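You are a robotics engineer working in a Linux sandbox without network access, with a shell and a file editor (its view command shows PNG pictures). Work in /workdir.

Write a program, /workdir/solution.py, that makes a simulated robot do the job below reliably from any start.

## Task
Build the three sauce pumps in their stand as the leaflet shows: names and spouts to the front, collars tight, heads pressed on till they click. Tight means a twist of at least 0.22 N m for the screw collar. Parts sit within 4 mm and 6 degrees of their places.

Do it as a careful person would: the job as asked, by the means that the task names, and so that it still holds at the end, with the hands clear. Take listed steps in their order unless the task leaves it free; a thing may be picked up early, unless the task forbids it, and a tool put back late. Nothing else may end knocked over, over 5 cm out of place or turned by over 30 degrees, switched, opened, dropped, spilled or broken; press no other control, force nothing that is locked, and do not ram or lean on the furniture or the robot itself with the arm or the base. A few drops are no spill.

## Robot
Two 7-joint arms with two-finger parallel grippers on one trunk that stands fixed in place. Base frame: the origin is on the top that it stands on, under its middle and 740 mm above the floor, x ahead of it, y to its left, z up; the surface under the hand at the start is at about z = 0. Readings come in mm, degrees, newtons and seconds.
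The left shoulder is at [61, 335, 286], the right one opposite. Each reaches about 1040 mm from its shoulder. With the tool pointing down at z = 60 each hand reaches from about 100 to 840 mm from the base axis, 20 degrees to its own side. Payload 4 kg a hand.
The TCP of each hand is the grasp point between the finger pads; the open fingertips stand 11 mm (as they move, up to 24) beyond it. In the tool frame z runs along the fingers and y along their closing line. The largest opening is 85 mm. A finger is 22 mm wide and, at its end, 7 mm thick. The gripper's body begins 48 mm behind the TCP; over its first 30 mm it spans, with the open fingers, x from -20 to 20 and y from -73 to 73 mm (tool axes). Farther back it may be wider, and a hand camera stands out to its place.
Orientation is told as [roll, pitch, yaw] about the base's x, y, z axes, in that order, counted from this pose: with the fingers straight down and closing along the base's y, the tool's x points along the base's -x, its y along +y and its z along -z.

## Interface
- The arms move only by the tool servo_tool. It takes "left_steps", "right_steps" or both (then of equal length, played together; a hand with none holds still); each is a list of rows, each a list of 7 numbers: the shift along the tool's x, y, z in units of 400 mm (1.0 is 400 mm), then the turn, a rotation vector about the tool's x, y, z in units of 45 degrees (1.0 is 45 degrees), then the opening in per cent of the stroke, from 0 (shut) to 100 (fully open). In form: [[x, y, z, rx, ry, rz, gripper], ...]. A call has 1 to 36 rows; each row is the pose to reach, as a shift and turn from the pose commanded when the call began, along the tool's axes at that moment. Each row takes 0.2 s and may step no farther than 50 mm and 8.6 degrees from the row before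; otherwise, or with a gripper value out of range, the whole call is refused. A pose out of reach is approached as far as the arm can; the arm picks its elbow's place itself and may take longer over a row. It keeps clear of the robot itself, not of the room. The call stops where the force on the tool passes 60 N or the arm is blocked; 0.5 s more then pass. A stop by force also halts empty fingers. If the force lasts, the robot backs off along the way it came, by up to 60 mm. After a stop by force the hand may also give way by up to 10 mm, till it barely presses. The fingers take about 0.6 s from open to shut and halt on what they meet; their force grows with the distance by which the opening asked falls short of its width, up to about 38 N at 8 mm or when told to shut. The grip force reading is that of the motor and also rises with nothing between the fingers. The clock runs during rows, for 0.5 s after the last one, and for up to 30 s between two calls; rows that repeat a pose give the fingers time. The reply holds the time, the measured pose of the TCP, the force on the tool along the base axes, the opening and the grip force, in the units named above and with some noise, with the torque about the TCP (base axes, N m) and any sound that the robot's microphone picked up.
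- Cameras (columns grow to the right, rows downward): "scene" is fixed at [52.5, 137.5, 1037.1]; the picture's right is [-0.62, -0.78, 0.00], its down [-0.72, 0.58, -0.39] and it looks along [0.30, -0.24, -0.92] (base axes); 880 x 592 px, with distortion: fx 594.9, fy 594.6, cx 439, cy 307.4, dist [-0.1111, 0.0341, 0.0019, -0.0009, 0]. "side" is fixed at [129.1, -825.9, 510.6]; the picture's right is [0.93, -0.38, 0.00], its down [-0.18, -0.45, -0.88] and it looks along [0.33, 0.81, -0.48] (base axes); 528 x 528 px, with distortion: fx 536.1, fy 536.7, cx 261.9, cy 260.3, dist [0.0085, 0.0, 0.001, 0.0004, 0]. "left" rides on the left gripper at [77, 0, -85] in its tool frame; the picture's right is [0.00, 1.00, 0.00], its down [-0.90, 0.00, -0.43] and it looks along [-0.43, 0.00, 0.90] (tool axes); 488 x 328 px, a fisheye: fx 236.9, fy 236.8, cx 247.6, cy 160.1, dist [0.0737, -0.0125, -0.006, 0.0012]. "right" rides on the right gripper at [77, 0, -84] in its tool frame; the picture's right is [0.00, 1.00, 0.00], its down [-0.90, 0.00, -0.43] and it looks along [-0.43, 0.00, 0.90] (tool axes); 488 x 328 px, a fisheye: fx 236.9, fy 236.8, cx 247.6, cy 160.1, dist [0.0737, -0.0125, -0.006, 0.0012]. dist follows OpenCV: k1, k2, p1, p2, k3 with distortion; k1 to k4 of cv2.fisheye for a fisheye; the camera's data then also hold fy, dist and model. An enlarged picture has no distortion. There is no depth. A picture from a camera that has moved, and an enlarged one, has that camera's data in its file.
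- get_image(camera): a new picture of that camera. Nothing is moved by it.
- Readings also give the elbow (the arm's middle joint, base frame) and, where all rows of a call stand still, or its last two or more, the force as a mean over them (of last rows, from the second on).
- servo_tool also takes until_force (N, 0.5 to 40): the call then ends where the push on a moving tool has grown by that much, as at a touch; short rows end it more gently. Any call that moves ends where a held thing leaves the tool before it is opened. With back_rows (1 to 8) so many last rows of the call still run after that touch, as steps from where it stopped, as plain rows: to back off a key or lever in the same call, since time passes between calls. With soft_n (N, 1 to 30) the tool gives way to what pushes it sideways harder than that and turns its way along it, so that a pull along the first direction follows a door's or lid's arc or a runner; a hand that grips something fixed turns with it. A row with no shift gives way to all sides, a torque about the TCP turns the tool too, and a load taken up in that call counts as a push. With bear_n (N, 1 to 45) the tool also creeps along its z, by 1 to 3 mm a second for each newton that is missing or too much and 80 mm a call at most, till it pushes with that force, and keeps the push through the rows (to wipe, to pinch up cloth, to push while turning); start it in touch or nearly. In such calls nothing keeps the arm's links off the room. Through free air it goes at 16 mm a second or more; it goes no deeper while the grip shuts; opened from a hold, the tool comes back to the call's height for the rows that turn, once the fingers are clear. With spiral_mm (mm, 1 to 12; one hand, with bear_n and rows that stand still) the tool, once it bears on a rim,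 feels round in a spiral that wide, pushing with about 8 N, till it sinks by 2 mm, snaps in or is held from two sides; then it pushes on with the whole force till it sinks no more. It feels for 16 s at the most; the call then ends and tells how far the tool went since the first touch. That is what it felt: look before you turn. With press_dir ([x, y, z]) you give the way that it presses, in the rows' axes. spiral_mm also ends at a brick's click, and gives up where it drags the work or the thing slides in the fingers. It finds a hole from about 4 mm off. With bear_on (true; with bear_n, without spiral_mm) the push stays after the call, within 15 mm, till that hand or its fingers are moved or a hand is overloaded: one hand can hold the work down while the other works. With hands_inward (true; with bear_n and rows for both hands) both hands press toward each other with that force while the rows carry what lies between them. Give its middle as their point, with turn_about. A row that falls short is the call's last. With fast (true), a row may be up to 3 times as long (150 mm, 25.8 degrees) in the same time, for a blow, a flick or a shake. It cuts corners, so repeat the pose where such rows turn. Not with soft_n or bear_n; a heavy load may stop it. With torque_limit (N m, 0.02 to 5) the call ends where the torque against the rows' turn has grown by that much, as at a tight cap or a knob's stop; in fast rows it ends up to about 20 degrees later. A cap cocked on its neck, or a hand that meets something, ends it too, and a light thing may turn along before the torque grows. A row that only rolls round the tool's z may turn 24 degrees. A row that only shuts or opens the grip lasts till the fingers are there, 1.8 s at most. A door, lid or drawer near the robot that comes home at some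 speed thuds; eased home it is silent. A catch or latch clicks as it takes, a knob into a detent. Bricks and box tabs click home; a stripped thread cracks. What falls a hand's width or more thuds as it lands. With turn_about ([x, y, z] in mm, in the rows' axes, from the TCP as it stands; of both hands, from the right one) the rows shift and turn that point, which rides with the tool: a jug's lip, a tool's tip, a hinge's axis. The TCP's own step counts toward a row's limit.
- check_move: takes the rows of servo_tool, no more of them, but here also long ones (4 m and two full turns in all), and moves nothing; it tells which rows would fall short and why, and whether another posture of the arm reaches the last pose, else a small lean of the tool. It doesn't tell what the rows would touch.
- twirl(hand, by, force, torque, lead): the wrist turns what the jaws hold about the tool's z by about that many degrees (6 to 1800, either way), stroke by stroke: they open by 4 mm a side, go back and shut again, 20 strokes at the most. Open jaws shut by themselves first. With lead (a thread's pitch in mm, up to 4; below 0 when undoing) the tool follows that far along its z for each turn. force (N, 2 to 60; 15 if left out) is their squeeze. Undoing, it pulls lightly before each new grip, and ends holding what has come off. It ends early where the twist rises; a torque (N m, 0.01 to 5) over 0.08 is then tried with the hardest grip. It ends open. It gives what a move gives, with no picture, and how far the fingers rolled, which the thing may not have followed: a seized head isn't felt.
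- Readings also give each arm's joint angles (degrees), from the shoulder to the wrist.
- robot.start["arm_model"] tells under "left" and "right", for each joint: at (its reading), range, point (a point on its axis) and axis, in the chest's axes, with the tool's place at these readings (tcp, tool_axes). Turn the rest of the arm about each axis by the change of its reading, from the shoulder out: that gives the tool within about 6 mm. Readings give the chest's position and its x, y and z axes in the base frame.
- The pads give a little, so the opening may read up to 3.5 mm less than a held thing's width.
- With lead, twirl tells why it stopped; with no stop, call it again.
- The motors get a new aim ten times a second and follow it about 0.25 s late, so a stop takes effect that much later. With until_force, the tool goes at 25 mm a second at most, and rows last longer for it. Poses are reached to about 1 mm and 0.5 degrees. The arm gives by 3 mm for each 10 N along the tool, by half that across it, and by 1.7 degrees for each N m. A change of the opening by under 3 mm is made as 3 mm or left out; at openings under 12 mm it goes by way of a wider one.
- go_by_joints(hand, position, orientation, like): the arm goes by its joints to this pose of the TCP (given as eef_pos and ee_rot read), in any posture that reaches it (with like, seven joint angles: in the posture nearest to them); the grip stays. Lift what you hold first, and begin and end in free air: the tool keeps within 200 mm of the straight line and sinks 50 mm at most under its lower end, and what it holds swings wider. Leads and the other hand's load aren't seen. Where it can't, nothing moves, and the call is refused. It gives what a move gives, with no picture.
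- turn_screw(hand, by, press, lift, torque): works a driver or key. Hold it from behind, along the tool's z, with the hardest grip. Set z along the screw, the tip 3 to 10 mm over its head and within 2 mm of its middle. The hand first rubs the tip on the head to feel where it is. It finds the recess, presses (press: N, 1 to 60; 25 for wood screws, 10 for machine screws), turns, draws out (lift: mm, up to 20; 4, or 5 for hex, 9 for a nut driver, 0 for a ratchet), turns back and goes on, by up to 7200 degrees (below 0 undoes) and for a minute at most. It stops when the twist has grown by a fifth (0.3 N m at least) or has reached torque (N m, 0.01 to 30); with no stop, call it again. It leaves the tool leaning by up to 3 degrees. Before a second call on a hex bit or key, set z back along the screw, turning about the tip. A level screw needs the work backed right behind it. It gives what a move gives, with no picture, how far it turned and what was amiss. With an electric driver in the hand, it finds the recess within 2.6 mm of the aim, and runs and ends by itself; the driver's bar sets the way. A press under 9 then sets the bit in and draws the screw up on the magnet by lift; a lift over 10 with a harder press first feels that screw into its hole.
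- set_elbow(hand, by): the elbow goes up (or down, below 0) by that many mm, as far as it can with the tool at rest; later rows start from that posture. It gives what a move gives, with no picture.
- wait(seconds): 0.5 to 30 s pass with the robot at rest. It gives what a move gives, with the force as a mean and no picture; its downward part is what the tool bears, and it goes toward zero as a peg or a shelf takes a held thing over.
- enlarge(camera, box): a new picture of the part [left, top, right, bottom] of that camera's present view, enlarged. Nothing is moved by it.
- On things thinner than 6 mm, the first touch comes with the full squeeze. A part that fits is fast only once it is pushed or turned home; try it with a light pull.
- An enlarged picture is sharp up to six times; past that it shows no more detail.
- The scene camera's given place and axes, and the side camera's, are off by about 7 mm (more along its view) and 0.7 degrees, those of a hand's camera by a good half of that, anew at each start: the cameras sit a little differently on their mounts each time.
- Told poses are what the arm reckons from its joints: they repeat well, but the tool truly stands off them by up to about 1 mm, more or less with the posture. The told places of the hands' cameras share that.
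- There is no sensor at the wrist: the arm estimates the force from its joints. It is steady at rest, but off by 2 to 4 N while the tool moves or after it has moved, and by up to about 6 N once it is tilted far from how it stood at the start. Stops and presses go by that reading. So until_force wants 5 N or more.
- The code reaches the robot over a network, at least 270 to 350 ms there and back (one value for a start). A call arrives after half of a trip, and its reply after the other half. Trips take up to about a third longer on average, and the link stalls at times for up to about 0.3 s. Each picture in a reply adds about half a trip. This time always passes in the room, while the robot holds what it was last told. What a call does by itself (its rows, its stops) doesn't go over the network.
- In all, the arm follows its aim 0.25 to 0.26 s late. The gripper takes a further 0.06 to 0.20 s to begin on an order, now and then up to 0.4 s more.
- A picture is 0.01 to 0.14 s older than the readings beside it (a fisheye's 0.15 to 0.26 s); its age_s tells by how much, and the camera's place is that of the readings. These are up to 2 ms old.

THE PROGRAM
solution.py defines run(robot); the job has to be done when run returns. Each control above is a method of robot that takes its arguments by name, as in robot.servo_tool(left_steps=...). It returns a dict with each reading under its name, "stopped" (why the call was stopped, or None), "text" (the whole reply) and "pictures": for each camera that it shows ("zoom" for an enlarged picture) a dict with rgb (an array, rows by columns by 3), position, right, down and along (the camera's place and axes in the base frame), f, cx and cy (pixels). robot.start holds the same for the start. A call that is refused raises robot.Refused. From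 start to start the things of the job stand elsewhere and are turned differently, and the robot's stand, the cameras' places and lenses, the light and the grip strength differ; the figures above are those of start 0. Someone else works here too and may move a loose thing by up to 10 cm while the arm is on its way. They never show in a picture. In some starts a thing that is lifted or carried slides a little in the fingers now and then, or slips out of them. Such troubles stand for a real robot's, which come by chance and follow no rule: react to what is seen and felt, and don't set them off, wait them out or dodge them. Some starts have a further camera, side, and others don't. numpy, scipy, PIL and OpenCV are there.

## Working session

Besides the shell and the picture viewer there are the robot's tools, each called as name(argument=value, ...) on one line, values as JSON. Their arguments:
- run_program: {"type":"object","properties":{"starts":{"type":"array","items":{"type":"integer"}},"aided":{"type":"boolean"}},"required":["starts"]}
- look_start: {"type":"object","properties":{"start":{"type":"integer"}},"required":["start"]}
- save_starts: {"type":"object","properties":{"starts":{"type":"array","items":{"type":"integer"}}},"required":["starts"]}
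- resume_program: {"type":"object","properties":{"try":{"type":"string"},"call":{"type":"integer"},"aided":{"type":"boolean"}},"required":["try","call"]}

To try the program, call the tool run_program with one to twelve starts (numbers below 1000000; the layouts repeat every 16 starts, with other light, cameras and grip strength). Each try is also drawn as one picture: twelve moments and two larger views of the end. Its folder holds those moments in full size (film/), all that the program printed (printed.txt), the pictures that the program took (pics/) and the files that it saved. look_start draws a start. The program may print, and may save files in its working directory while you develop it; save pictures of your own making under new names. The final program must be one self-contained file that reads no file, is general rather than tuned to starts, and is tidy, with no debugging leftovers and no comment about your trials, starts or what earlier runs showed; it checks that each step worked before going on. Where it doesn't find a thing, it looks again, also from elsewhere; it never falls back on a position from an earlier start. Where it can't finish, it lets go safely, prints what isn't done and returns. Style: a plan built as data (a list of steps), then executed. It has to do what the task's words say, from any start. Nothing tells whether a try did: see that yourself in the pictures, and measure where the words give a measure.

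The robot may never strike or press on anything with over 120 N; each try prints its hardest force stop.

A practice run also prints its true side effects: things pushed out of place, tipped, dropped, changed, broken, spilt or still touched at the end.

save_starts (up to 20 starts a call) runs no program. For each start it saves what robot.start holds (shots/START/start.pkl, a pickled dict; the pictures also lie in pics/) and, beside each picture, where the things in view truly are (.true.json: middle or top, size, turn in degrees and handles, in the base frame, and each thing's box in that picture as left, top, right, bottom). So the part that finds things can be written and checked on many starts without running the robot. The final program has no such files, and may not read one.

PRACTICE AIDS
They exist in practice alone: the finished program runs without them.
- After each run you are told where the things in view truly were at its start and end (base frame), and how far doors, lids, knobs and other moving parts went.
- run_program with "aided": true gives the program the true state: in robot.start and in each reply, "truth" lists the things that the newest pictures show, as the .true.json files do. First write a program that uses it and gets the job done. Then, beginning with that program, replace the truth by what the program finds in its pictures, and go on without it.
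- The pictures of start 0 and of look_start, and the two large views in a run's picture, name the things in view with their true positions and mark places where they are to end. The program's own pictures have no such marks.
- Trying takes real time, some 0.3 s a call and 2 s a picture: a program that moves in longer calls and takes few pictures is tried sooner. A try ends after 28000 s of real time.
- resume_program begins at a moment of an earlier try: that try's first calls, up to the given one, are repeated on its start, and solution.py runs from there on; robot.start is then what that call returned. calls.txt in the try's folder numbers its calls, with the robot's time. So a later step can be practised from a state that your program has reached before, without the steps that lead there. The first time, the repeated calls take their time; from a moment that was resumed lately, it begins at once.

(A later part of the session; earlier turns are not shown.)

```bash
cd /workdir && cat dev/src/c_see.py dev/src/c_seek.py dev/src/c_sfind.py
```

```text
# -------------------------------------------------------------------------------- seeing

FLAT, UPRIGHT, FREE = (0, 1, 5), (0, 1, 2, 5), (0, 1, 2, 3, 4, 5)


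class View:
    """An undistorted picture, with the hand that took it. mount corrects the told camera pose.

    Its tones are the logarithms of brightness, redness and blueness, packed as whole numbers.
    """

    STEPS = np.float32(4096)

    def __init__(self, picture, mount, tool, width):
        self.told, self.mount = np.eye(4), mount
        self.told[:3] = np.array([picture[key] for key in ("right", "down", "along", "position")]).T
        self.f, self.centre = picture["f"], np.array([picture["cx"], picture["cy"]])
        self.tool, self.width = tool, width
        self.hand = [moved(tool, solid.cloud(100)) for solid in gripper(round(width))[5:]]
        self.mask, self.masked_for = None, 0
        self.size = np.array(picture["rgb"].shape[1::-1])
        light = np.log(np.sqrt(cv2.GaussianBlur(np.float32(picture["rgb"]) ** 2, (0, 0), 0.8)) + 30)
        tones = light @ np.float32([[0.33, 2, 0], [0.34, -2, -2], [0.33, 0, 2]])
        slopes = [cv2.Sobel(tones, -1, dx, 1 - dx, scale=1 / 8) for dx in (1, 0)]
        self.noise = float(np.median(norm(np.dstack(slopes), axis=2))) + 0.002
        self.packed = np.int16(tones * self.STEPS)

    @property
    def pose(self):
        return self.told @ self.mount

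    def project(self, points):
        local = moved(inv(self.pose), points)
        return local[..., :2] / np.maximum(local[..., 2:], 1) * self.f + self.centre

    def sample(self, image, pixels):
        pixels = np.float32(pixels).reshape(len(pixels), -1, 2)
        return cv2.remap(image, pixels, None, cv2.INTER_LINEAR, borderMode=cv2.BORDER_REPLICATE)

    def tones(self, pixels):
        return self.sample(self.packed, pixels) / self.STEPS

    def shows(self, points, parts=()):
        """Which points lie in the picture and behind neither the hand nor one of the parts."""
        pixels = self.project(points)
        seen = ((pixels > 3) & (pixels < self.size - 4)).all(1)
        eye = self.pose[:3, 3]
        if seen.any():
            x, y, z = moved(inv(self.tool), points[seen]).T
            between_pads = (np.abs(y) < self.width / 2 + 0.5) & (x > -0.9 * z - 45)
            seen[seen] = between_pads | (self.sample(self.clear(), pixels[seen])[:, 0] > 0)
        for part in parts:
            local = inv(part.pose)
            for solid in part.solids:
                if seen.any() and not solid.hollow:
                    seen[seen] = ~solid.hides(moved(local, points[seen]), moved(local, eye))
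        return seen

    def clear(self):
        """A mask of the picture without the hand."""
        if np.abs(self.mount - self.masked_for).max() > 0.5:
            self.mask, self.masked_for = np.ones(self.size[::-1], np.uint8), self.mount.copy()
            for corners in self.hand:
                hull = cv2.convexHull(np.int32(self.project(corners)))
                cv2.fillConvexPoly(self.mask, hull, 0)
                cv2.polylines(self.mask, [hull], True, 0, int(self.f / 50) + 1)
        return self.mask

    def edges(self, part, parts, step):
        """The part's visible edge points, their picture normals, and pixels per mm of shift."""
        eye = moved(inv(part.pose), self.pose[:3, 3])
        found = [solid.edges(eye, step) for solid in part.solids if solid.drawn]
        points = moved(part.pose, np.vstack([points for points, _ in found]))
        tangents = np.vstack([tangents for _, tangents in found]) @ part.pose[:3, :3].T
        seen = self.shows(points, {part, *parts})
        points, tangents = points[seen], tangents[seen]
        pixels = self.project(points)
        normals = unit(self.project(points + 0.1 * tangents) - pixels)[:, ::-1] * [1, -1]
        gains = ((self.project(points[:, None] + 0.1 * np.eye(3)) - pixels[:, None])
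                 * normals[:, None]).sum(2) * 10
        return points, pixels, normals, gains

    def match(self, pixels, normals, reach):
        """For each edge point, the offset to the best picture edge within reach, and its merit."""
        steps = np.linspace(-1, 1, 25)
        line = pixels[:, None] + (steps[:, None] * (normals * reach[:, None])[:, None])
        forth, aside = 0.8 * normals[:, None], 0.8 * normals[:, None, ::-1] * [1, -1]
        a, b, c, d = (self.tones(line + i * forth + j * aside) for i in (1, -1) for j in (1, -1))
        across, along = norm(a + b - c - d, axis=2) / 3.2, norm(a - b + c - d, axis=2) / 3.2
        merit = across ** 2 / (across ** 2 + 6 * along ** 2 + (2 * self.noise) ** 2)
        linear = across * np.exp(0.6 * (a + b + c + d)[..., 0])
        before, here, after = linear[:, :-2], linear[:, 1:-1], linear[:, 2:]
        peaks = (here > before) & (here >= after)
        best = np.argmax(peaks * (merit * across ** 0.3 * np.exp(-1.5 * steps ** 2))[:, 1:-1], axis=1)
        pick = np.arange(len(best)), best
        fraction = 0.5 * (before - after)[pick] / np.minimum((before - 2 * here + after)[pick], -1e-9)
        return ((steps[best + 1] + np.clip(fraction, -0.5, 0.5) / 12) * reach,
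                (peaks * merit[:, 1:-1])[pick])


def fit(parts, views, others=(), reaches=(4, 2.5, 1.5, 1, 1), freedom=FLAT, axes=None, mount=None):
    """Moves parts (and a camera's mount, if given) till their edges lie on the pictures' edges.

    The parts move in the given degrees of freedom of `axes`, or else of a level frame at
    their middle. Each part's score is the share of its visible edges that the pictures show.
    """
    count = 6 * len(parts) + 6
    for reach in reaches:
        free = [6 * i + j for i in range(len(parts)) for j in freedom]
        if mount is not None:
            free += range(count - 6, count if reach < 5 else count - 3)
        normal, pull = np.eye(count) * 0.3, np.zeros(count)
        pivots = [frame(*part.cloud(100).mean(0)) if axes is None else axes for part in parts]
        for i, (part, pivot) in enumerate(zip(parts, pivots)):
            met = total = 0.0
            for view in views:
                points, pixels, normals, gains = view.edges(part, [*parts, *others], step_for(part))
                if len(points) < 8:
                    continue
                scale = norm(gains, axis=1)
                span = np.maximum(reach * scale, 2.5)
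                offsets, merit = view.match(pixels, normals, span)
                rows = np.zeros((len(points), count))
                rows[:, 6 * i:6 * i + 6] = leverage(pivot, points, gains)
                if view.mount is mount:
                    rows[:, -6:] = -leverage(view.pose, points, gains)
                weights = merit / (1 + (offsets / (0.35 * span)) ** 2) / (1 + (0.3 * scale) ** 2)
                normal += (rows.T * weights) @ rows
                pull += (rows.T * weights) @ offsets
                met += (scale * merit * np.exp(-(offsets / (1.2 + 0.5 * scale)) ** 2)).sum()
                total += scale.sum()
            part.score = met / (total + 10)
        change = np.zeros(count)
        change[free] = np.linalg.solve(normal[np.ix_(free, free)], pull[free])
        for i, (part, pivot) in enumerate(zip(parts, pivots)):
            pose = pivot @ twist(change[6 * i:6 * i + 6]) @ inv(pivot) @ part.pose
            part.pose = pose @ frame(yaw=-yaw_of(inv(part.pose) @ pose)) if part.kind in ROUND else pose
        if mount is not None:
            mount[:] = mount @ twist(change[-6:])


def leverage(pivot, points, gains):
    """Pixels that edge points move for each mm and degree of motion in a pivot's axes."""
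    turns = np.radians(np.cross(points - pivot[:3, 3], gains))
    return np.hstack([gains @ pivot[:3, :3], turns @ pivot[:3, :3]])


def step_for(part):
    return float(np.clip(round(max(solid.half_y for solid in part.solids) / 14), 1, 6))


def best_fit(part, views, others, starts, allowed=bool, **options):
    """A copy of the part, fitted from the best of several starting poses."""
    copies = [replace(part, pose=start) for start in starts]
    for copy in copies:
        fit([copy], views, [other for other in others if other is not part], **options)
    return max(copies, key=lambda copy: copy.score * allowed(copy))


def near(pose, spread):
    return [frame(x, y) @ pose for x, y in spread * np.array([[0, 0], [1, 0], [-1, 0], [0, 1], [0, -1]])]


def all_near(pose, spread, step=1.2):
    return [frame(x, y) @ pose for x, y in itertools.product(np.arange(-spread, spread + 0.1, step), repeat=2)]


def calibrate(mount, parts, views):
    """Finds how a camera truly sits on its hand, from views of the same parts all round."""
    results = []
    for shift in np.vstack([np.zeros(3), np.diag([5, 5, 8]), np.diag([-5, -5, -8])]):
        mount[:], copies = frame(*shift), [replace(part) for part in parts]
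        fit(copies, views, reaches=(16, 12, 12, 8, 8, 6, 4, 3, 2, 1.5, 1, 1), mount=mount)
        results.append((sum(copy.score for copy in copies), mount.copy(), copies))
    _, mount[:], copies = max(results, key=lambda result: result[0])
    for part, copy in zip(parts, copies):
        part.pose = copy.pose if copy.score > 0.4 else part.pose


class Sweep:
    """Edge directions in level planes over a square of the table, merged from several views."""

    def __init__(self, views, centre, half, cell):
        self.views, self.cell, self.planes = views, cell, {}
        self.corner, self.size = np.asarray(centre[:2]) - half, cv2.getOptimalDFTSize(int(2 * half / cell))

    def plane(self, z):
        """The spectrum of the edge directions at one height, as complex numbers of double angle."""
        if z not in self.planes:
            total, weights = np.zeros((self.size,) * 2, np.complex64), np.zeros((self.size,) * 2, np.float32)
            grid = np.array([[self.cell, 0, self.corner[0]], [0, self.cell, self.corner[1]], [0, 0, z], [0, 0, 1]])
            for view in self.views:
                warp = np.c_[np.diag([view.f, view.f, 0])[:, :2], [*view.centre, 1]] @ inv(view.pose)[:3] @ grid
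                level = lambda image, size: cv2.warpPerspective(
                    image, warp, size, flags=cv2.INTER_LINEAR | cv2.WARP_INVERSE_MAP)
                depth = np.float32(warp[2, 2] + warp[2, 0] * np.arange(self.size)
                                   + warp[2, 1] * np.arange(self.size)[:, None])
                valid = cv2.erode(level(view.clear(), depth.shape), None, iterations=2) * (depth > 40) * (depth < 900)
                x, y, width, height = cv2.boundingRect(valid)
                if min(width, height) < 5:
                    continue
                cut = np.s_[y:y + height, x:x + width]
                pixels = view.f * self.cell / np.maximum(depth[cut], 40)
                blur = float(np.median(pixels)) / 2
                tones = cv2.GaussianBlur(view.packed, (0, 0), blur) if blur > 0.8 else view.packed
                tones = level(tones, (x + width, y + height))[cut] / View.STEPS
                slope = cv2.Sobel(tones, -1, 1, 0, scale=1 / 8) + 1j * cv2.Sobel(tones, -1, 0, 1, scale=1 / 8)
                energy = (np.abs(slope) ** 2).sum(2)
                weight = valid[cut] * np.minimum(pixels, 1.5) ** 2
                total[cut] += weight * (slope ** 2).sum(2) / (
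                    (energy + cv2.dilate(energy, None)) / 2 + 9 * view.noise ** 2 * np.minimum(pixels, 2) ** 2)
                weights[cut] += weight
            self.planes[z] = fft.fft2(total / (weights + 0.1))
        return self.planes[z]

    def search(self, kind, rest, count):
        """The likeliest poses of a part that lies as `rest` does, anywhere and at any yaw."""
        eye, model = moved(inv(rest), np.array([1, 2, 3000.0])), Part(kind, rest)
        found = [solid.edges(eye, self.cell) for solid in model.solids if solid.drawn]
        points, tangents = (np.vstack(column) for column in zip(*found))
        seen = ~np.any([solid.hides(points, eye) for solid in model.solids if not solid.hollow], axis=0)
        points, tangents = moved(rest, points[seen]), tangents[seen] @ rest[:3, :3].T
        spots, lines = points @ [1, 1j, 0] / self.cell, -(tangents @ [1, 1j, 0]) ** 2
        levels = np.rint(points[:, 2] / 3).astype(int) * 3
        period = SYMMETRY[kind] if abs(rest[2, 2]) > 0.99 else 360
        yaws = np.linspace(0, period, int(np.radians(period) * np.abs(spots).max() / 2.5) + 1, endpoint=False)
        best, best_yaw = np.full((self.size,) * 2, -1.0), np.zeros((self.size,) * 2)
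        for yaw in yaws:
            turn, spectrum = np.exp(1j * np.radians(yaw)), 0
            for z in np.unique(levels):
                stencil, at = np.zeros((self.size,) * 2, np.complex64), spots[levels == z] * turn
                np.add.at(stencil, tuple(np.rint([at.imag, at.real]).astype(int) % self.size), lines[levels == z] * turn ** 2)
                spectrum = spectrum + self.plane(z) * fft.fft2(stencil).conj()
            score = fft.ifft2(spectrum).real / len(points)
            best_yaw[score > best], best = yaw, np.maximum(best, score)
        rows, columns = np.nonzero(best == cv2.dilate(best, None, iterations=int(10 / self.cell)))
        order = np.argsort(-best[rows, columns])[:count]
        return [Part(kind, frame(*(self.corner + self.cell * np.array([column, row])), yaw=best_yaw[row, column])
                     @ rest, best[row, column]) for row, column in zip(rows[order], columns[order])]


def tint(part, views, parts=()):
    """A part's median brightness, redness and blueness, less those of the table round it."""
    surface = part.cloud(3 * step_for(part))
    middle = surface.mean(0) * [1, 1, 0]
    spokes = surface * [1, 1, 0] - middle
    ground = middle + spokes + 25 * unit(spokes)
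    tints, weights = [], []
    for view in views:
        own, around_it = (points[view.shows(points, {part, *parts})] for points in (surface, ground))
        if min(len(own), len(around_it)) > 5:
            tones = [np.median(view.tones(view.project(points))[:, 0], axis=0)
                     for points in (own, around_it)]
            tints.append(tones[0] - tones[1])
            weights.append(len(own) * view.f / norm(view.pose[:3, 3] - middle))
    return np.average(tints, axis=0, weights=weights) if tints else np.zeros(3)


@dataclass(frozen=True)
class Stock:
    """How many of a kind the kit has, and what tells one from the things round it."""
    count: int
    cell: float
    score: float
    light: tuple = (-9, 9)


STOCK = {"pan": Stock(1, 3, 0.3, (-9, -0.15)), "crock": Stock(3, 1.5, 0.3), "barrel rack": Stock(1, 3, 0.35),
         "full rack": Stock(1, 3, 0.28), "collar": Stock(3, 1.5, 0.36, (-9, -0.2)),
         "barrel": Stock(3, 1.5, 0.34, (-0.35, 9)), "head": Stock(3, 1.5, 0.34, (-9, -0.2)),
         "plunger": Stock(3, 1.0, 0.34, (-0.35, 9))}
SAUCES = {"steak": (-0.47, 0.1, -0.05), "chili": (-0.4, 0.63, 0.05), "mustard": (-0.15, 0.05, -0.65)}
RACKED, NAME_BAND = 5.0, (28, 54)


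def find(kind, sweep, known, rests=(frame(),)):
    """Parts of a kind that a sweep shows and that aren't known yet, the clearest first."""
    stock, found = STOCK[kind], []
    leaflets = [part for part in known if part.kind == "leaflet"]
    candidates = [part for rest in rests for part in sweep.search(kind, rest, stock.count + 5)]
    for part in candidates:
        fit([part], sweep.views, [other for other in known if part.share_in(other) == 0], (4, 2, 2))
    for part in sorted(candidates, key=lambda part: -part.score):
        part.tone = tint(part, sweep.views, known)
        if (is_likely(part, [*known, *found]) and not any(lies_behind(part, leaflet) for leaflet in leaflets)):
            part.name = min(SAUCES, key=lambda sauce: norm(part.tone - SAUCES[sauce])) if kind == "crock" else kind
            found.append(part)
    return found


def is_likely(part, known):
    """Whether a fitted part is clear enough, as light as its kind, and in a place of its own."""
    stock = STOCK[part.kind]
    return (part.score > stock.score and stock.light[0] < part.tone[0] < stock.light[1]
            and all(part.share_in(other) + other.share_in(part) < 0.3 for other in known))


def find_fallen(part, views, known):
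    """A copy of a part that has come to rest anyhow, near where it was: found by its tone, then by its edges."""
    cell, corner = 4.0, np.r_[part.pose[:2, 3] - 180, 2]
    votes, counts = np.zeros((2, 91, 91, 20))
    for view, level in itertools.product(views, range(votes.shape[2])):
        spots = corner + cell * np.insert(np.indices(votes.shape[:2]).reshape(2, -1).T, 2, level, axis=1)
        seen = view.shows(spots, known)
        if seen.sum() > 300:
            tones = view.tones(view.project(spots))[:, 0]
            unlike = norm((tones - np.median(tones[seen], axis=0) - part.tone) * [0.6, 1, 1], axis=1)
            votes[..., level] += (seen * np.exp(-(unlike / 0.3) ** 2)).reshape(votes.shape[:2])
            counts[..., level] += seen.reshape(votes.shape[:2])
    likeness = (votes / (counts + 1)) ** 2
    blobs = ndimage.gaussian_filter(likeness, 2, mode="constant")
    peaks = sorted(np.argwhere(blobs == ndimage.maximum_filter(blobs, 9)), key=lambda peak: -blobs[tuple(peak)])
    surface, random, found = cloud_of(part.solids, 6), np.random.default_rng(0), []
    for peak in peaks[:4]:
        poses = np.tile(np.eye(4), (3000, 1, 1))
        poses[:, :3, :3] = Rotation.random(len(poses), random).as_matrix()
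        poses[:, :3, 3] = corner + cell * peak + random.normal(0, 6, (len(poses), 3)) - poses[:, :3, :3] @ surface.mean(0)
        clouds = np.array([moved(pose, surface) for pose in poses])
        merit = ndimage.map_coordinates(likeness, ((clouds - corner) / cell).T, order=1).mean(0)
        merit *= clouds[..., 2].min(1) > -4
        found.append(best_fit(part, views, known, poses[np.argsort(-merit)[:30]], freedom=FREE,
                              reaches=(9, 7, 5, 4, 3, 2, 1.5)))
    return max((copy for copy in found if is_likely(replace(copy, tone=tint(copy, views, known)), known)),
               key=lambda copy: copy.score, default=None)


def lies_behind(part, leaflet):
    x, y = (inv(leaflet.pose) @ part.pose)[:2, 3]
    return x < (0 if abs(y) < leaflet.solids[0].half_y else -Room.WALL_DEPTH)


def find_stand(views, centre=(400, -200), half=700):
    """The stand: pale, and bluer than the table all over. Its pockets alone would fit either way round."""
    stands = [Part("stand", found.pose @ flip, name="stand")
              for found in Sweep(views, centre, half, 4).search("stand", frame(), 4)
              for flip in (frame(), frame(2 * POCKET_X, yaw=180))]
    for stand in stands:
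        fit([stand], views, reaches=(8, 5, 3, 2))
    return max(stands, key=lambda stand: stand.score + 0.5 * tint(stand, views)[2])


def find_leaflet(stand, views):
    """The leaflet, which leans back behind the stand."""
    starts = [frame(stand.pose[0, 3] + x, stand.pose[1, 3] + y, yaw=180)
              for x in (80, 105, 130, 155) for y in (-75, -45, -15, 15, 45, 75)]
    leaflet = best_fit(Part("leaflet", None, name="leaflet"), views, [stand], starts, reaches=(20, 12, 7, 4))
    return best_fit(leaflet, views, [stand], near(leaflet.pose, 5) + near(leaflet.pose, 10), reaches=(4, 3, 2, 2))


def find_kit(stand, views):
    """Everything of the kit that the views show round the stand."""
    kit = [stand, find_leaflet(stand, views)]
    sweeps = {cell: Sweep(views, stand.pose[:2, 3] - [30, 0], 540, cell) for cell in (1.5, 3)}
    for kind, stock in STOCK.items():
        for part in find(kind, sweeps[stock.cell], kit) if kind != "plunger" else ():
            if sum(other.name == part.name for other in kit) < (1 if kind == "crock" else stock.count):
                kit.append(part)
    for rack in [part for part in kit if part.kind == "full rack"]:
        rack.kind = rack.name = "plunger rack"
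        kit += [Part("plunger", rack.pose @ frame(0, y, RACKED), 0.5, "plunger") for y in (-66, 0, 66)]
    return kit


def lettering(face, view, parts):
    """How strongly a crock's face, given as the crock's frame turned to it, shows upright strokes."""
    grid = np.stack(np.meshgrid(28.0, np.arange(-19, 19, 0.4), np.arange(*NAME_BAND, 0.8)), -1)[:, 0]
    points = moved(face, grid)
    if view.shows(points[::4, ::3].reshape(-1, 3), parts).mean() < 0.7:
        return np.nan
    patch = cv2.GaussianBlur(view.tones(view.project(points)), (0, 0), 1.2)
    return float(np.median(np.abs(patch[3:] - patch[:-3]).sum(2).max(1)))
```

```bash
cd /workdir && cat dev/src/d_kin.py dev/src/e_room.py dev/src/f_arm.py dev/src/g_hold.py
```

```text
# ---------------------------------------------------------------------------- kinematics

SHOULDER = {"left": np.array([60.0, 330.0, 285.8]), "right": np.array([60.0, -330.0, 285.8])}
JOINT_SIGNS = {"left": np.array([-1, 1, 1, 1, 1, 1, 1]), "right": np.array([1, 1, -1, 1, -1, 1, -1])}
UPPER_ARM, FOREARM, HAND = 420.8, 314.4, 309.5
UPPER_ARM_LEAN = 12.0  # an upper arm that stands steeper than this tends to twist in long moves
JOINT_RANGE = np.array([[-150, 150], [-40, 110], [-90, 90], [14, 142], [-120, 120], [12, 113],
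                        [-166, 166]])


def posture(side, poses):
    """Joint angles that reach tool poses with the elbow straight above the arm's line."""
    poses = np.reshape(poses, (-1, 4, 4))
    wrist = poses[:, :3, 3] - HAND * poses[:, :3, 2] - SHOULDER[side]
    reach = norm(wrist, axis=1)
    swing = np.arctan2(wrist[:, 1], wrist[:, 0])
    bend = np.arccos(np.clip((reach ** 2 - UPPER_ARM ** 2 - FOREARM ** 2)
                             / (2 * UPPER_ARM * FOREARM), -1, 1))
    lift = np.arccos(wrist[:, 2] / reach) - np.arctan2(FOREARM * np.sin(bend),
                                                       UPPER_ARM + FOREARM * np.cos(bend))
    forearm = Rotation.from_euler("ZY", np.c_[swing, lift + bend]).as_matrix()
    hand = forearm.transpose(0, 2, 1) @ poses[:, :3, :3]
    return np.degrees(np.c_[swing, lift, 0 * lift, bend, np.arctan2(hand[:, 1, 2], hand[:, 0, 2]),
                            np.arccos(np.clip(hand[:, 2, 2], -1, 1)),
                            np.arctan2(-hand[:, 2, 1], hand[:, 2, 0])])


def ease(side, poses):
    """For each tool pose, how many degrees the tightest joint has to spare."""
    joints = posture(side, poses)
    return np.minimum(joints - JOINT_RANGE[:, 0], JOINT_RANGE[:, 1] - joints).min(axis=1)


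def around(side, bearing, radius, height, turn=90):
    """A tool pose that points down, in polar coordinates about a shoulder."""
    return frame(*SHOULDER[side][:2], yaw=bearing) @ frame(radius, 0, height, turn) @ DOWN


def polar(side, pose):
    """A tool pose as bearing, radius, height, lean (two numbers) and unwrapped wrist roll."""
    x, y = pose[:2, 3] - SHOULDER[side][:2]
    bearing = np.degrees(np.arctan2(y, x))
    local = frame(yaw=-bearing) @ pose
    lean = unit(np.cross([0, 0, -1], local[:3, 2])) * (180 - lean_of(local))
    roll = -yaw_of(twist([0, 0, 0, *-lean]) @ local @ DOWN) + 180
    wrist = posture(side, pose)[0, 6]
    return np.array([bearing, np.hypot(x, y), pose[2, 3], *lean[:2], wrist + wrap(roll - wrist)])


def from_polar(side, values):
    bearing, radius, height, lean_x, lean_y, roll = values
    return (frame(*SHOULDER[side][:2], yaw=bearing) @ twist([radius, 0, height, lean_x, lean_y, 0])
            @ frame(yaw=180 - roll) @ DOWN)


def between(start, goal, step=40.0, turn=7.5):
    """Poses along the straight line to a goal, without the start."""
    motion = motion_of(inv(start) @ goal)
    count = int(max(1, np.ceil(norm(motion[:3]) / step), np.ceil(norm(motion[3:]) / turn)))
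    return [start @ twist(motion * (i + 1) / count) for i in range(count)]


# --------------------------------------------------------------------------- free space

class Room:
    """A map of how high things stand. Ground beyond the kit may hold things of unknown shape."""

    CELL, CORNER, SIZE = 2.0, np.array([-300.0, -1200.0]), (700, 1150)
    MARGINS = (1, 2, 4, 8, 14)
    STRANGE_HEIGHT, LEAFLET_HEIGHT, LEAFLET_DEPTH, WALL_DEPTH = 180.0, 275.0, 140.0, 188.0
    ROBOT = (rod(72, 0, 400, place=(60, 330)), rod(72, 0, 400, place=(60, -330)), Solid(90, 75, 0, 400, 45))

    def __init__(self, parts, worktop):
        ground = np.stack(np.indices(self.SIZE), -1) * self.CELL + self.CORNER
        height, robot = np.zeros((2, *self.SIZE), np.float32)
        for part in parts:
            points = part.cloud(1.4)
            np.maximum.at(height, self.cells(points), points[:, 2])
        robot[self.cells(cloud_of(self.ROBOT, 5))] = self.ROBOT[0].z1
        robot = cv2.morphologyEx(robot, cv2.MORPH_CLOSE, np.ones((5, 5)))
        self.from_robot = cv2.distanceTransform(np.uint8(robot == 0), cv2.DIST_L2, 3) * self.CELL
        leaflet = next((part.pose for part in parts if part.kind == "leaflet"), None)
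        if leaflet is None:
            height = np.maximum(height, self.LEAFLET_HEIGHT)
            self.depth = self.beyond = np.zeros(self.SIZE, np.float32)
        else:
            self.depth = (leaflet[:2, 3] - ground) @ leaflet[:2, 0]
            height[self.depth > self.WALL_DEPTH] = 2000
            outside = np.ones(self.SIZE, np.uint8)
            kit = np.vstack([worktop, *(part.cloud(100) for part in parts)])
            cv2.fillConvexPoly(outside, cv2.convexHull(np.int32(np.c_[self.cells(kit)][:, ::-1])), 0)
            self.beyond = cv2.distanceTransform(outside, cv2.DIST_L2, 3) * self.CELL
        self.strange = np.where(self.depth > 0, self.LEAFLET_HEIGHT, self.STRANGE_HEIGHT)
        discs = (cv2.getStructuringElement(cv2.MORPH_ELLIPSE, (m | 1, m | 1)) for m in self.MARGINS)
        self.heights = [np.maximum(cv2.dilate(height, disc), robot) for disc in discs]

    def space(self, spots):
        """How far spots on the table are from the nearest thing, and from unknown ground."""
        bare = np.uint8((self.heights[0] == 0) & (self.beyond < 40))
        return cv2.distanceTransform(bare, cv2.DIST_L2, 3)[self.cells(spots)] * self.CELL

    def cells(self, points):
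        index = np.clip(np.rint((points[..., :2] - self.CORNER) / self.CELL), 0, np.subtract(self.SIZE, 1))
        return index[..., 0].astype(int), index[..., 1].astype(int)

    def gap(self, points):
        """The widest of the margins that all points keep from known things; 0 if they touch."""
        cells = self.cells(points)
        return max([m for m, height in zip(self.MARGINS, self.heights)
                    if (points[..., 2] > height[cells] + 1.5).all()], default=0)

    def risk(self, points):
        """How far the points reach out over unknown ground, toward the wall or toward the robot."""
        cells = self.cells(points)
        return max((self.beyond[cells] * (points[..., 2] < self.strange[cells])).max(),
                   2 * (self.depth[cells].max() - self.LEAFLET_DEPTH), 2 * (35 - self.from_robot[cells].min()))

    def lift(self, points):
        """How far the points have to be raised to pass well over everything."""
        cells = self.cells(points)
        floor = np.maximum(self.heights[-1][cells], (self.beyond[cells] > 60) * self.strange[cells])
        return (floor + 14 - points[..., 2]).max(axis=-1)


def paths(side, start, goal):
    """Some ways over the table from one tool pose to another, the plainest first."""
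    ends = polar(side, start), polar(side, goal)
    span = np.abs(ends[1] - ends[0])
    count = 2 * int(max(np.hypot(span[1], np.radians(span[0]) * max(ends[0][1], ends[1][1])) / 42,
                        np.hypot(abs((ends[1] - ends[0])[[0, 5]] @ [1, -1]), norm(span[3:5])) / 8) + 1)
    share = np.linspace(0, 1, count + 1)
    midway = np.minimum(1, 4 * np.minimum(share, 1 - share))
    arc = ends[0] + np.outer(share, ends[1] - ends[0])
    chord, tucked, bowed = arc.copy(), arc.copy(), arc.copy()
    x, y = (start[:2, 3] + np.outer(share, (goal - start)[:2, 3]) - SHOULDER[side][:2]).T
    for values, ahead in ((chord, x), (bowed, x + midway * (290 - x))):
        values[:, 0], values[:, 1] = np.degrees(np.arctan2(y, ahead)), np.hypot(ahead, y)
    tucked[:, 1] += midway * (360 - arc[:, 1])
    for turning in (share, np.clip(2 * share - 0.5, 0, 1), np.minimum(2 * share, 1), np.maximum(2 * share - 1, 0)):
        for values in (chord, arc, tucked, bowed):
            values[:, 3:] = ends[0][3:] + np.outer(turning, (ends[1] - ends[0])[3:])
            yield np.array([from_polar(side, row) for row in values])


def route(side, start, goal, room, body, extra, lowest, step):
    """Tool poses from start to goal: up, over as low as is clear, and down. None if there is no way."""
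    options = []
    for detour, poses in enumerate(paths(side, start, goal)):
        points = np.array([moved(pose, body) for pose in poses])
        need = np.maximum(poses[:, 2, 3] + room.lift(points) + extra, lowest)
        apart = np.abs(np.subtract.outer(*[np.arange(len(poses))] * 2))
        need = np.r_[start[2, 3], (need - 30 * np.maximum(apart - 1, 0)).max(1), goal[2, 3]]
        poses[:, 2, 3] = np.minimum(np.maximum.accumulate(need), np.maximum.accumulate(need[::-1])[::-1])[1:-1]
        spare, squeeze = ease(side, poses).min(), max(35 - room.from_robot[room.cells(points)].min(), 0)
        if spare > min(0, ease(side, [start, goal]).min()) - 3:
            steep = max(UPPER_ARM_LEAN - posture(side, poses)[:, 1].min(), 0)
            options.append((poses[:, 2, 3].max() + 12 * detour + 3 * squeeze + 5 * steep - 3 * min(spare, 10),
                            detour, poses))
    if not options:
        return None
    corners = [start, *min(options)[2][::2], goal]
    return [pose for a, b in zip(corners, corners[1:]) if norm(motion_of(inv(a) @ b)) > 0.5
            for pose in between(a, b, step, 8.4)]


# ---------------------------------------------------------------------------------- arms

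STROKE, SLIDE, CRUISE = 85.0, 16.0, 130.0
TRAVEL_STEP, CARRYING_STEP = 48.0, 26.0


class Setback(Exception):
    """An attempt has failed; the step may be tried again."""


class Blocked(Setback):
    """An arm did not get to a pose."""


class Arm:
    """One arm with its gripper and its camera. grasp is the tool's pose in its load's frame."""

    def __init__(self, robot, side):
        self.robot, self.side, self.readings = robot, side, robot.start
        self.opening = STROKE
        self.lens = robot.start["pictures"][side]
        camera = np.eye(4)
        camera[:3] = np.array([self.lens[key] for key in ("right", "down", "along", "position")]).T
        self.camera, self.mount = inv(self.pose) @ camera, np.eye(4)
        self.load, self.grasp = None, None

    def reading(self, name):
        return np.array(self.readings[f"{self.side}_{name}"], float)

    @property
    def pose(self):
        return frame(*self.reading("eef_pos"), *self.reading("ee_rot")[::-1]) @ DOWN

    @property
    def width(self):
        return float(self.reading("width"))

    @property
    def heard_click(self):
        return any(sound in self.readings["text"] for sound in ("snap", "click"))

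    @property
    def body(self):
        """Points on the hand and on what it holds, in the tool frame."""
        points = [cloud_of(gripper(round(self.width)), 12)]
        if self.load is None:
            return np.vstack([*points, cloud_of(gripper(round(self.opening)), 12)])
        return np.vstack([*points, moved(inv(self.grasp), cloud_of(self.load.solids, 12))])

    def call(self, control, **arguments):
        """Uses a control of the robot; returns why it stopped early, if it did."""
        try:
            self.readings = getattr(self.robot, control)(**arguments)
        except self.robot.Refused as refusal:
            raise Setback(f"{control} was refused: {refusal}") from None
        if self.load is not None:
            self.load.pose = self.pose @ inv(self.grasp)
            if self.width < 1.2 or "left the tool" in (self.readings["stopped"] or ""):
                self.load.score, self.load = 0, None
                raise Setback("it slipped from the fingers")
        return self.readings["stopped"]

    def follow(self, poses, **options):
        base, stopped = self.pose, None
        while poses and not stopped:
            motions = list(itertools.takewhile(lambda motion: norm(motion[3:]) < 160,
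                                               (motion_of(inv(base) @ pose) for pose in poses[:36])))
            rows = [[*(motion[:3] / 400).tolist(), *(motion[3:] / 45).tolist(),
                     float(100 * self.opening / STROKE)] for motion in motions]
            stopped = self.call("servo_tool", **{f"{self.side}_steps": rows}, **options)
            base, poses = poses[len(rows) - 1], poses[len(rows):]
        return stopped

    def line(self, goal, step=30.0, **options):
        return self.follow(between(self.pose, goal, step), **options)

    def shift(self, offset):
        return self.line(frame(*offset) @ self.pose)

    def open(self, opening):
        self.opening = float(np.clip(opening, 0, STROKE))
        return self.follow([self.pose])

    def travel(self, goal, room):
        far, laden = norm((goal - self.pose)[:2, 3]) > 100, self.load is not None
        poses = route(self.side, self.pose, goal, room, self.body, SLIDE * (far and laden), CRUISE * (far and not laden),
                      CARRYING_STEP if laden else TRAVEL_STEP)
        if poses is None:
            raise Blocked(f"the {self.side} arm finds no clear way")
        stopped = self.follow(poses)
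        if stopped or norm(motion_of(inv(goal) @ self.pose)) > 8:
            self.straighten()
            raise Blocked(f"the {self.side} arm stopped on its way: {stopped or 'out of reach'}")
        if abs(self.reading("joint angles")[2]) > 35 and abs(posture(self.side, goal)[0, 6]) < 140:
            self.call("set_elbow", hand=self.side, by=300)

    def straighten(self):
        """Rises clear of the table and, if the arm is twisted, takes its usual posture."""
        self.shift([0, 0, max(340 - self.pose[2, 3], 0)])
        usual = JOINT_SIGNS[self.side] * posture(self.side, self.pose)[0]
        if np.abs(self.reading("joint angles") - usual)[:4].max() > 55:
            bearing, radius = polar(self.side, self.pose)[:2]
            self.shift(frame(yaw=bearing)[:3, 0] * (370 - radius))
            goal = around(self.side, bearing, 370, 340)
            self.call("go_by_joints", hand=self.side, position=goal[:3, 3].tolist(),
                      orientation=[0.0, 0.0, float(yaw_of(goal @ DOWN))],
                      like=(JOINT_SIGNS[self.side] * posture(self.side, goal)[0]).tolist())

    def align(self, goal, height):
        """Comes down toward this height over a goal in short moves, each mending the last one's error."""
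        for extra in (9, 6, 4, 2, 0):
            if self.line(raised(goal, height + extra), 5, until_force=8):
                return
            if extra < 9 and norm((self.pose - goal)[:2, 3]) < 0.45:
                return

    def lower(self, goal, beyond=0.0):
        """Comes down on a goal till it touches something; returns the height that is left."""
        self.line(raised(goal, -beyond), 3, until_force=7)
        return (self.pose - goal)[2, 3]

    def feel_round(self):
        """Bears down lightly and feels round for the hole under the load."""
        self.follow([self.pose] * 2, bear_n=10, spiral_mm=4, press_dir=(-self.pose[2, :3]).tolist())

    def press(self, goal, force):
        """Pushes straight down to a goal and a little more, with at most this force, then eases off.

        Returns the height that is left, and whether a click was heard.
        """
        start, rest = self.pose, self.reading("contact_force")
        ordered, clicked, firm = np.zeros(3), False, 0
        while firm < 3 and -ordered[2] < 60:
            push, error = self.reading("contact_force") - rest, (goal - self.pose)[:3, 3]
            if push[2] > force or error[2] > 3:
                break
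            offset = np.r_[np.clip(0.6 * error[:2] + 0.25 * push[:2], -2, 2), -2.5]
            ordered += offset
            stopped = self.shift(offset)
            clicked |= self.heard_click
            firm += (self.pose - goal)[2, 3] < 1.5
            if stopped:
                return (self.pose - goal)[2, 3], clicked
        left = (self.pose - goal)[2, 3]
        self.line(frame(*((self.pose - start)[:3, 3] - ordered)) @ self.pose, 8)
        return left, clicked or self.heard_click

    def picture(self, box):
        picture = self.robot.enlarge(camera=self.side, box=[int(v) for v in box])["pictures"]["zoom"]
        return View(picture, self.mount, self.pose, self.width)

    def look(self, points, margin=12):
        """An enlarged picture round some points of the room."""
        local = moved(inv(self.pose @ self.camera @ self.mount), points)
        angle = np.arctan2(norm(local[:, :2], axis=1), local[:, 2])[:, None]
        bent = angle * np.polyval([*self.lens["dist"][::-1], 1], np.minimum(angle, 1.3) ** 2)
        size = np.array(self.lens["rgb"].shape[1::-1])
        pixels = np.clip(unit(local[:, :2]) * bent * self.lens["f"] + [self.lens["cx"], self.lens["cy"]], 0, size)
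        side = np.clip(np.ptp(pixels, axis=0).max() + 2 * margin, 80, size.min())
        corner = np.clip((pixels.min(0) + pixels.max(0) - side) / 2, 0, size - side)
        return self.picture([*corner, *(corner + side)])


# -------------------------------------------------------------------------------- grasps

@dataclass(frozen=True)
class Hold:
    """How a kind of part is gripped and set in. Heights count from the part's foot."""
    height: float
    width: float
    points: tuple
    lowest: float
    turns: tuple
    seat: float
    entry: float
    perch: float = 0.0
    run_up: float = 0.0


ALL_ROUND = tuple(range(0, 360, 15))
HOLDS = {
    "crock": Hold(78, 56, ((0, 0, 50),), 34, (0, 90, 180, 270), seat=POCKET_FLOOR, entry=18),
    "barrel": Hold(90, 19.4, ((0, 0, 84),), 72.5, ALL_ROUND, seat=18, entry=68),
    "collar": Hold(17, 47, ((0, 0, 9),), 2.5, ALL_ROUND, seat=75.5, entry=19, perch=4.4),
    "plunger": Hold(50, 12, ((0, 0, 36),), 24.5, ALL_ROUND, seat=88, entry=20, perch=13),
    "head": Hold(21, 26, ((0, 0, 10), (5, 0, 10), (-5, 0, 10)), 3, (0, 180, -15, 15, 165, 195, -30, 30, 150, 210),
                 seat=130, entry=8, perch=7.3),
    "pan": Hold(18, 3, tuple(itertools.product((18.4, -18.4), (44, -44), (13,))), 8, (90, 270),
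                seat=RECESS_FLOOR, entry=10, run_up=25),
}
LEANS = (0, *(sign * lean for lean in (12, 24, 36, 45, 57, 78, 90, 123, 135) for sign in (1, -1)))


def grasps_of(part):
    """Tool poses in the part's frame, each as deep as the part and the table allow, with a cost."""
    hold = HOLDS[part.kind]
    for point, turn, lean in itertools.product(hold.points, hold.turns, LEANS):
        centred = frame(*point, yaw=turn, pitch=lean) @ DOWN
        tool = part.pose @ centred
        floors = [(tool, 2.2), (centred, hold.lowest)][:1 + (abs(lean) <= 90)]
        depth = min((pose[2, 3] - floor - 11 * abs(pose[2, 0])) / max(-pose[2, 2], 0.1) for pose, floor in floors)
        if depth > -6 and tool[2, 2] < -0.5 and abs(tool[2, 1]) < 0.5:
            yield (centred @ frame(z=min(depth, 16) - fingertip(hold.width)),
                   (180 - lean_of(tool)) / 2 + 60 * abs(tool[2, 1]) + 2 * min(norm(point[:2]), 5))


def strain(side, tool, body, room, rise=0.0):
    """How awkward a tool pose is, for the arm and among the things; infinite if it can't be taken."""
    spare = ease(side, [tool, raised(tool, rise)]).min()
    if spare < 2:
        return np.inf
    points = moved(tool, body)
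    gap, roll = room.gap(points), abs(posture(side, tool)[0, 6])
    return 60 / spare + 40 / gap + room.risk(points) / 4 + max(roll - 125, 0) / 3 if gap else np.inf


def transfers(side, part, goals, room):
    """The ways to carry a part to one of some goals, as (cost, opening, grasp, goal)."""
    hold, known = HOLDS[part.kind], {}
    wide, narrow = ((hold.width + extra, np.vstack([cloud_of(gripper(round(hold.width + e)), 10) for e in (0, extra)]))
                    for extra in (18, 9))
    for grasp, cost in grasps_of(part):
        taking, opening = min((strain(side, part.pose @ grasp, hand, room, 70) + 3 * rank, opening)
                              for rank, (opening, hand) in enumerate((wide, narrow)))
        for goal in goals if taking < np.inf else ():
            tool = goal @ grasp
            key = (np.round(tool, 1) + 0).tobytes()
            if key not in known and tool[2, 2] < -0.5:
                known[key] = (strain(side, tool, narrow[1], room, hold.entry + 40)
                              + abs(posture(side, tool)[0, 6]) / 60)
            if known.get(key, np.inf) < np.inf:
                yield cost + taking + known[key], opening, grasp, goal


def alike(kind, pose):
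    """The poses in which a part looks the same as in this one."""
    period = 360 if kind == "crock" else SYMMETRY[kind] or 15
    return [pose @ frame(yaw=yaw) for yaw in range(0, 360, period)]
```

```bash
cd /workdir && sed -n 1,330p dev/src/h_job.py
```

```text
# ------------------------------------------------------------------------------- the plan

@dataclass(frozen=True)
class Step:
    """One part of the leaflet: what it is, where it goes in the stand, and how it's made fast."""
    kind: str
    name: str
    pump: str
    place: tuple
    fastening: str = ""

    def __str__(self):
        return f"{self.pump} {self.kind}"


PUMPS = (("steak", -PITCH), ("chili", 0.0), ("mustard", PITCH))
LAYERS = (("crock", ""), ("barrel", ""), ("collar", "screw"), ("plunger", "push"), ("head", "push"))
PLAN = [*(Step(kind, sauce if kind == "crock" else kind, sauce, (POCKET_X, y, HOLDS[kind].seat), fastening)
          for kind, fastening in LAYERS for sauce, y in PUMPS),
        Step("pan", "pan", "drip", (RECESS_X, 0.0, RECESS_FLOOR))]

GUIDES = {"barrel": "crock", "collar": "barrel", "plunger": "barrel", "head": "plunger"}
TIGHT_TORQUE, THREAD_PITCH = 0.3, 3.0
ATTEMPTS, SEEN = 8, 0.4
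PARKING = {"left": 42, "right": -45}
SURVEY = {"left": (-50, -20, 10), "right": (-75, -45, -15, 15, 45, 75)}
ORBIT = ((55, 150, 100), (100, 200, 130), (150, 150, -10), (-150, 220, 30), (-100, 150, 110), (-55, 220, 40))


# ------------------------------------------------------------------------------ the bench

class Bench:
    """The arms and what is known of the table: finding things and getting about."""

    def __init__(self, robot):
        self.arms = [Arm(robot, side) for side in ("left", "right")]
        self.kit, self.worktop = [], np.empty((0, 3))

    @property
    def stand(self):
        return self.kit[0]

    def room(self, *without):
        away = [*without, *(arm.load for arm in self.arms)]
        return Room([part for part in self.kit if part not in away], self.worktop)

    def park(self, arm):
        goal = around(arm.side, PARKING[arm.side], 420, 320)
        if norm((arm.pose - goal)[:3, 3]) > 20:
            arm.travel(goal, self.room())

    def go(self, arm, goal):
        for other in self.arms:
            if other is not arm:
                self.park(other)
        arm.travel(goal, self.room())

    def vantages(self, arm, poses):
        """Those of some tool poses that are clear and easy to take, with their costs; earlier ones cost less."""
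        room, body = self.room(), arm.body
        costs = [strain(arm.side, pose, body, room) + 4 * rank if room.gap(moved(pose, body)) >= 8 else np.inf
                 for rank, pose in enumerate(poses)]
        return [(cost, arm, pose) for cost, pose in zip(costs, poses) if cost < 65]

    def take(self, vantages):
        """Goes to the best of some vantages that can be reached; returns the arm that did, if any."""
        for _, arm, pose in sorted(vantages, key=lambda vantage: vantage[0])[:3]:
            with suppress(Blocked):
                self.go(arm, pose)
                return arm
        return None

    def peek(self, arm, tool, height):
        """Goes over a tool pose, set back so that the camera looks straight at what lies under it."""
        room = self.room()
        poses = [raised(tool, height) @ frame(-back) for back in (60, 45, 25, 0)]
        poses = [raised(pose, max(room.lift(moved(pose, arm.body)), 0)) for pose in poses]
        if not self.take(self.vantages(arm, poses)):
            self.go(arm, poses[-1])

    def scan(self, radius=420):
        """Views of the whole table from high above."""
        views = []
        for arm in self.arms:
            for bearing in SURVEY[arm.side]:
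                with suppress(Blocked):
                    self.go(arm, around(arm.side, bearing, radius, 320))
                    views += [arm.picture([30, 0, 260, 230]), arm.picture([228, 0, 458, 230])]
        return views

    def orbit(self, arm, centre):
        """Views of one spot from all round it."""
        bearing, views = polar(arm.side, frame(*centre) @ DOWN)[0], []
        for turn, height, back in ORBIT:
            poses = [frame(*centre, height + extra, bearing + turn) @ frame(-back) @ DOWN for extra in (0, 40, 80)]
            if self.take(self.vantages(arm, poses)):
                views += [arm.look(moved(frame(*centre), rod(radius, 0, 20).cloud(30))) for radius in (150, 55)]
        return views

    def survey(self):
        """Finds the kit, and on the way how each camera sits on its hand."""
        for arm in self.arms:
            arm.straighten()
        for radius in (420, 340, 500):
            scanned = self.scan(radius)
            stand = find_stand(scanned)
            if stand.score > 0.22:
                break
        else:
            raise Setback("the stand is nowhere to be seen")
        self.kit, views = [stand, find_leaflet(stand, scanned)], []
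        for arm in sorted(self.arms, key=lambda arm: norm(SHOULDER[arm.side] - stand.pose[:3, 3])):
            spoke = stand.pose[:2, 3] - [20, 0] - SHOULDER[arm.side][:2]
            centre = SHOULDER[arm.side][:2] + spoke * min(1, 540 / norm(spoke))
            close = self.orbit(arm, centre)
            marks = sorted((part for part in self.kit if part.kind not in ("leaflet", "plunger")),
                           key=lambda part: norm(part.pose[:2, 3] - centre))
            calibrate(arm.mount, marks[:3], close)
            views += close + [view for view in scanned if view.mount is arm.mount]
            self.kit = find_kit(stand, views)
            fit([part for part in self.kit if part.kind not in ("leaflet", "plunger")],
                [view for view in views if view.mount is arm.mount], self.kit[1:2], (2, 1.5, 1), mount=arm.mount)
            fit(self.kit[:1] + self.kit[2:], views, self.kit[1:2], (2, 1.5, 1))
        self.worktop = np.vstack([part.cloud(100) for part in self.kit])

    def refit(self, part, views, spread=3.0):
        """Corrects a part's pose from close views; tells whether they show it."""
        found = best_fit(part, views, self.kit, near(part.pose, spread))
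        if part.kind in ROUND:
            found = best_fit(part, views, self.kit, [found.pose, *all_near(part.pose, 3.6)], reaches=(1.5, 1, 1))
        if len(views) > 1:
            tipped = [found.pose @ frame(z=40) @ twist([0, 0, 0, *turn[:2, 3], 0]) @ frame(z=-40)
                      for turn in near(frame(), 7)]
            loose = best_fit(part, views, self.kit, tipped, freedom=FREE, reaches=(6, 4, 2.5, 1.5, 1, 1))
            found = loose if loose.score > found.score + 0.06 else found
        if found.score > SEEN:
            part.pose, part.score = found.pose, found.score
        return found.score > SEEN

    def seek(self, part):
        """Looks for a part round the spot where it was last, and then all over the table."""
        known = [other for other in self.kit if other is not part]
        rests = RESTS[part.kind] + (frame(z=RACKED),) * (part.kind == "plunger")
        lying = lambda centre, half: next((found for found in find(
            part.kind, Sweep(views, centre, half, STOCK[part.kind].cell), known, rests) if found.name == part.name), None)
        views = self.overview(part.pose[:2, 3])
        found = max(filter(None, (lying(part.pose[:2, 3], 170), find_fallen(part, views, known))),
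                    key=lambda found: found.score, default=None)
        if found is None:
            views += self.scan(460)
            found = lying(self.stand.pose[:2, 3], 540)
        if found is None:
            raise Setback("it is nowhere to be seen")
        part.pose, part.score = found.pose, found.score

    def seek_stand(self):
        """Finds the stand anew, and with it what has been built in it."""
        views = self.overview(self.stand.pose[:2, 3])
        built = [part for part in self.kit[1:] if part.kind in HOLDS and part.pose[2, 3] > 4
                 and norm((part.pose - self.stand.pose)[:2, 3]) < 110]
        starts = [self.stand.pose, find_stand(views, self.stand.pose[:2, 3], 280).pose]
        found = best_fit(self.stand, views, [], starts, reaches=(6, 4, 2, 1.5, 1))
        for part in [*built, self.stand]:
            part.pose = found.pose @ inv(self.stand.pose) @ part.pose
        self.stand.score = found.score

    def overview(self, spot):
        """Views of a spot and its surroundings from three sides."""
        arm = min(self.arms, key=lambda arm: abs(norm(spot - SHOULDER[arm.side][:2]) - 420))
        bearing, radius = polar(arm.side, frame(*spot) @ DOWN)[:2]
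        arm.opening, views = STROKE, []
        for turn in (50, 130, -90):
            poses = [around(arm.side, bearing, reach, height, turn) for height in (230, 320)
                     for reach in (np.clip(radius, 300, 620), np.clip(radius, 350, 500))]
            if self.take(self.vantages(arm, poses)):
                views += [arm.picture([40, 0, 280, 240]), arm.picture([208, 0, 448, 240])]
        return views

    def find_name(self, crock):
        """Looks at a crock's faces and turns its frame so that x points out of the one with the name."""
        arms = sorted(self.arms, key=lambda arm: abs(norm(crock.pose[:2, 3] - SHOULDER[arm.side][:2]) - 430))
        strokes = np.full(4, np.nan)
        for arm in arms:
            arm.opening = STROKE
            faces = {quarter: crock.pose @ frame(yaw=90 * quarter) for quarter in np.flatnonzero(np.isnan(strokes))}
            for quarter in sorted(faces, key=lambda q: polar(arm.side, faces[q] @ frame(70, 0, 100, 180) @ DOWN)[5]):
                poses = [faces[quarter] @ frame(yaw=skew) @ frame(out, 0, height, 180) @ DOWN
                         for out, height in ((70, 110), (30, 120), (60, 180), (-5, 140)) for skew in (0, 30, -30)]
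                if self.take(self.vantages(arm, poses)):
                    view = arm.look(crock.cloud(100))
                    if not self.refit(crock, [view]):
                        crock.score = 0
                        raise Setback("it is not where it was")
                    strokes[quarter] = lettering(crock.pose @ frame(yaw=90 * quarter), view, self.kit)
            seen = np.sort(strokes[~np.isnan(strokes)])
            if len(seen) > 1 and seen[-1] > max(2 * seen[-2], 0.13):
                crock.pose = crock.pose @ frame(yaw=90 * np.nanargmax(strokes))
                return True
        return False


RESTS = {"crock": (frame(), frame(z=28, pitch=90)),
         "barrel": (frame(), frame(z=3.9, pitch=78.2)),
         "collar": (frame(), frame(z=17, pitch=180), frame(z=23.6, pitch=90)),
         "plunger": (frame(), frame(z=6, pitch=90)),
         "head": (frame(), frame(z=13, roll=90) @ frame(yaw=-9), frame(z=13, roll=-90) @ frame(yaw=9)),
         "pan": (frame(),)}


# -------------------------------------------------------------------------------- the job

@dataclass(frozen=True, eq=False)
class Way:
    """A way to carry a part: with which arm, gripped how, and to which pose."""
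    cost: float
    arm: Arm
    opening: float
    grasp: np.ndarray
    goal: np.ndarray


class Job(Bench):
    """Carries out the plan."""

    def __init__(self, robot):
        super().__init__(robot)
        self.parts, self.named, self.fast, self.tried = {}, set(), set(), []

    def persist(self, title, action, *arguments):
        """Does something, with fresh attempts after setbacks; tells whether it is done."""
        self.tried = []
        for _ in range(ATTEMPTS):
            try:
                action(*arguments)
                return True
            except Setback as setback:
                print(f"{title}: {setback}")
        return False

    def attempt(self, step):
        part = self.part_for(step)
        self.let_go()
        if self.stand.score == 0:
            self.seek_stand()
        if part.score == 0:
            self.seek(part)
            self.named.discard(part)
            self.fast.discard(step)
        if part.kind == "crock" and part not in self.named:
            self.stand_up(part)
            if not self.find_name(part):
                self.move_aside(part)
                raise Setback("its name can't be made out where it stood")
            self.named.add(part)
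        if step not in self.fast and not self.is_in(step):
            way = self.handy_way(part, lambda part: alike(part.kind, self.seat(step)))
            self.pick(part, way)
            self.set_in(step, way.arm, inv(self.seat(step)) @ way.goal)
        if step.fastening and step not in self.fast:
            getattr(self, step.fastening)(step)
            self.fast.add(step)
        if part.kind == "head":
            self.aim_spout(step)
        self.check(step)

    def part_for(self, step):
        if step not in self.parts:
            spare = [part for part in self.kit if part.name == step.name and part not in self.parts.values()]
            if not spare:
                spare = [Part(step.kind, self.stand.pose.copy(), name=step.name)]
                self.kit += spare
            self.parts[step] = min(spare, key=lambda part: norm((part.pose - self.stand.pose)[:2, 3]))
        return self.parts[step]

    def guide(self, step):
        """The part that takes this step's part."""
        return next((part for other, part in self.parts.items()
                     if (other.pump, other.kind) == (step.pump, GUIDES.get(step.kind))), self.stand)

    def seat(self, step):
        """Where a step's part belongs: in the stand, on the axis of the part that takes it."""
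        pose, guide = self.stand.pose @ frame(*step.place), self.guide(step)
        if guide is not self.stand:
            pose[:2, 3] = moved(guide.pose, np.array([0, 0, max(solid.z1 for solid in guide.solids)]))[:2]
        return pose

    def misfit(self, step):
        """How far a step's part is from its seat: sideways, in height, and by angle."""
        part = self.parts[step]
        error = min((motion_of(inv(seat) @ part.pose) for seat in alike(step.kind, self.seat(step))),
                    key=lambda motion: abs(motion[5]))
        return norm(error[:2]), error[2], norm(error[3:6 if SYMMETRY[step.kind] else 5])

    def is_in(self, step):
        aside, height, angle = self.misfit(step)
        return aside < 3.8 and height < HOLDS[step.kind].perch + 2.8 and angle < 5.5

    # Picking up

    def ways(self, part, goals):
        """The ways to carry a part to one of some goals, the best first."""
        room, ways = self.room(part), []
        for arm in self.arms:
            idle = norm((arm.pose - self.stand.pose)[:2, 3]) / 100
            for cost, opening, grasp, goal in transfers(arm.side, part, goals, room):
                again = sum(other is arm and np.trace((part.pose @ grasp)[:3, :3].T @ tool[:3, :3]) > 2.6
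                            for other, tool in self.tried)
                ways.append(Way(cost + idle + 25 * again, arm, opening, grasp, goal))
        return sorted(ways, key=lambda way: way.cost)

    def free_places(self, part, rests):
        """Poses for a part on open table, within easy reach of an arm."""
        room, places = self.room(part), []
        spots = np.array(list(itertools.product(range(180, 520, 20), range(-760, 400, 20))), float)
        reach = np.array([np.abs(norm(spots - SHOULDER[arm.side][:2], axis=1) - 420) for arm in self.arms])
        merit = (np.minimum(room.space(spots), 130) - 0.25 * reach.min(0)
                 - 0.05 * norm(spots - part.pose[:2, 3], axis=1))
        for _ in range(3):
            spot = spots[np.argmax(merit)]
            merit[norm(spots - spot, axis=1) < 80] = -np.inf
            for rest, yaw in itertools.product(rests, range(0, 360, 30)):
                middle = replace(part, pose=rest).cloud(100).mean(0)
                place = frame(*spot, yaw=yaw) @ frame(*-middle[:2]) @ rest
                if room.gap(replace(part, pose=place).cloud(8) * [1, 1, 0] + [0, 0, 2]) >= 8:
                    places.append(place)
        return places

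    def carry(self, part, way):
```

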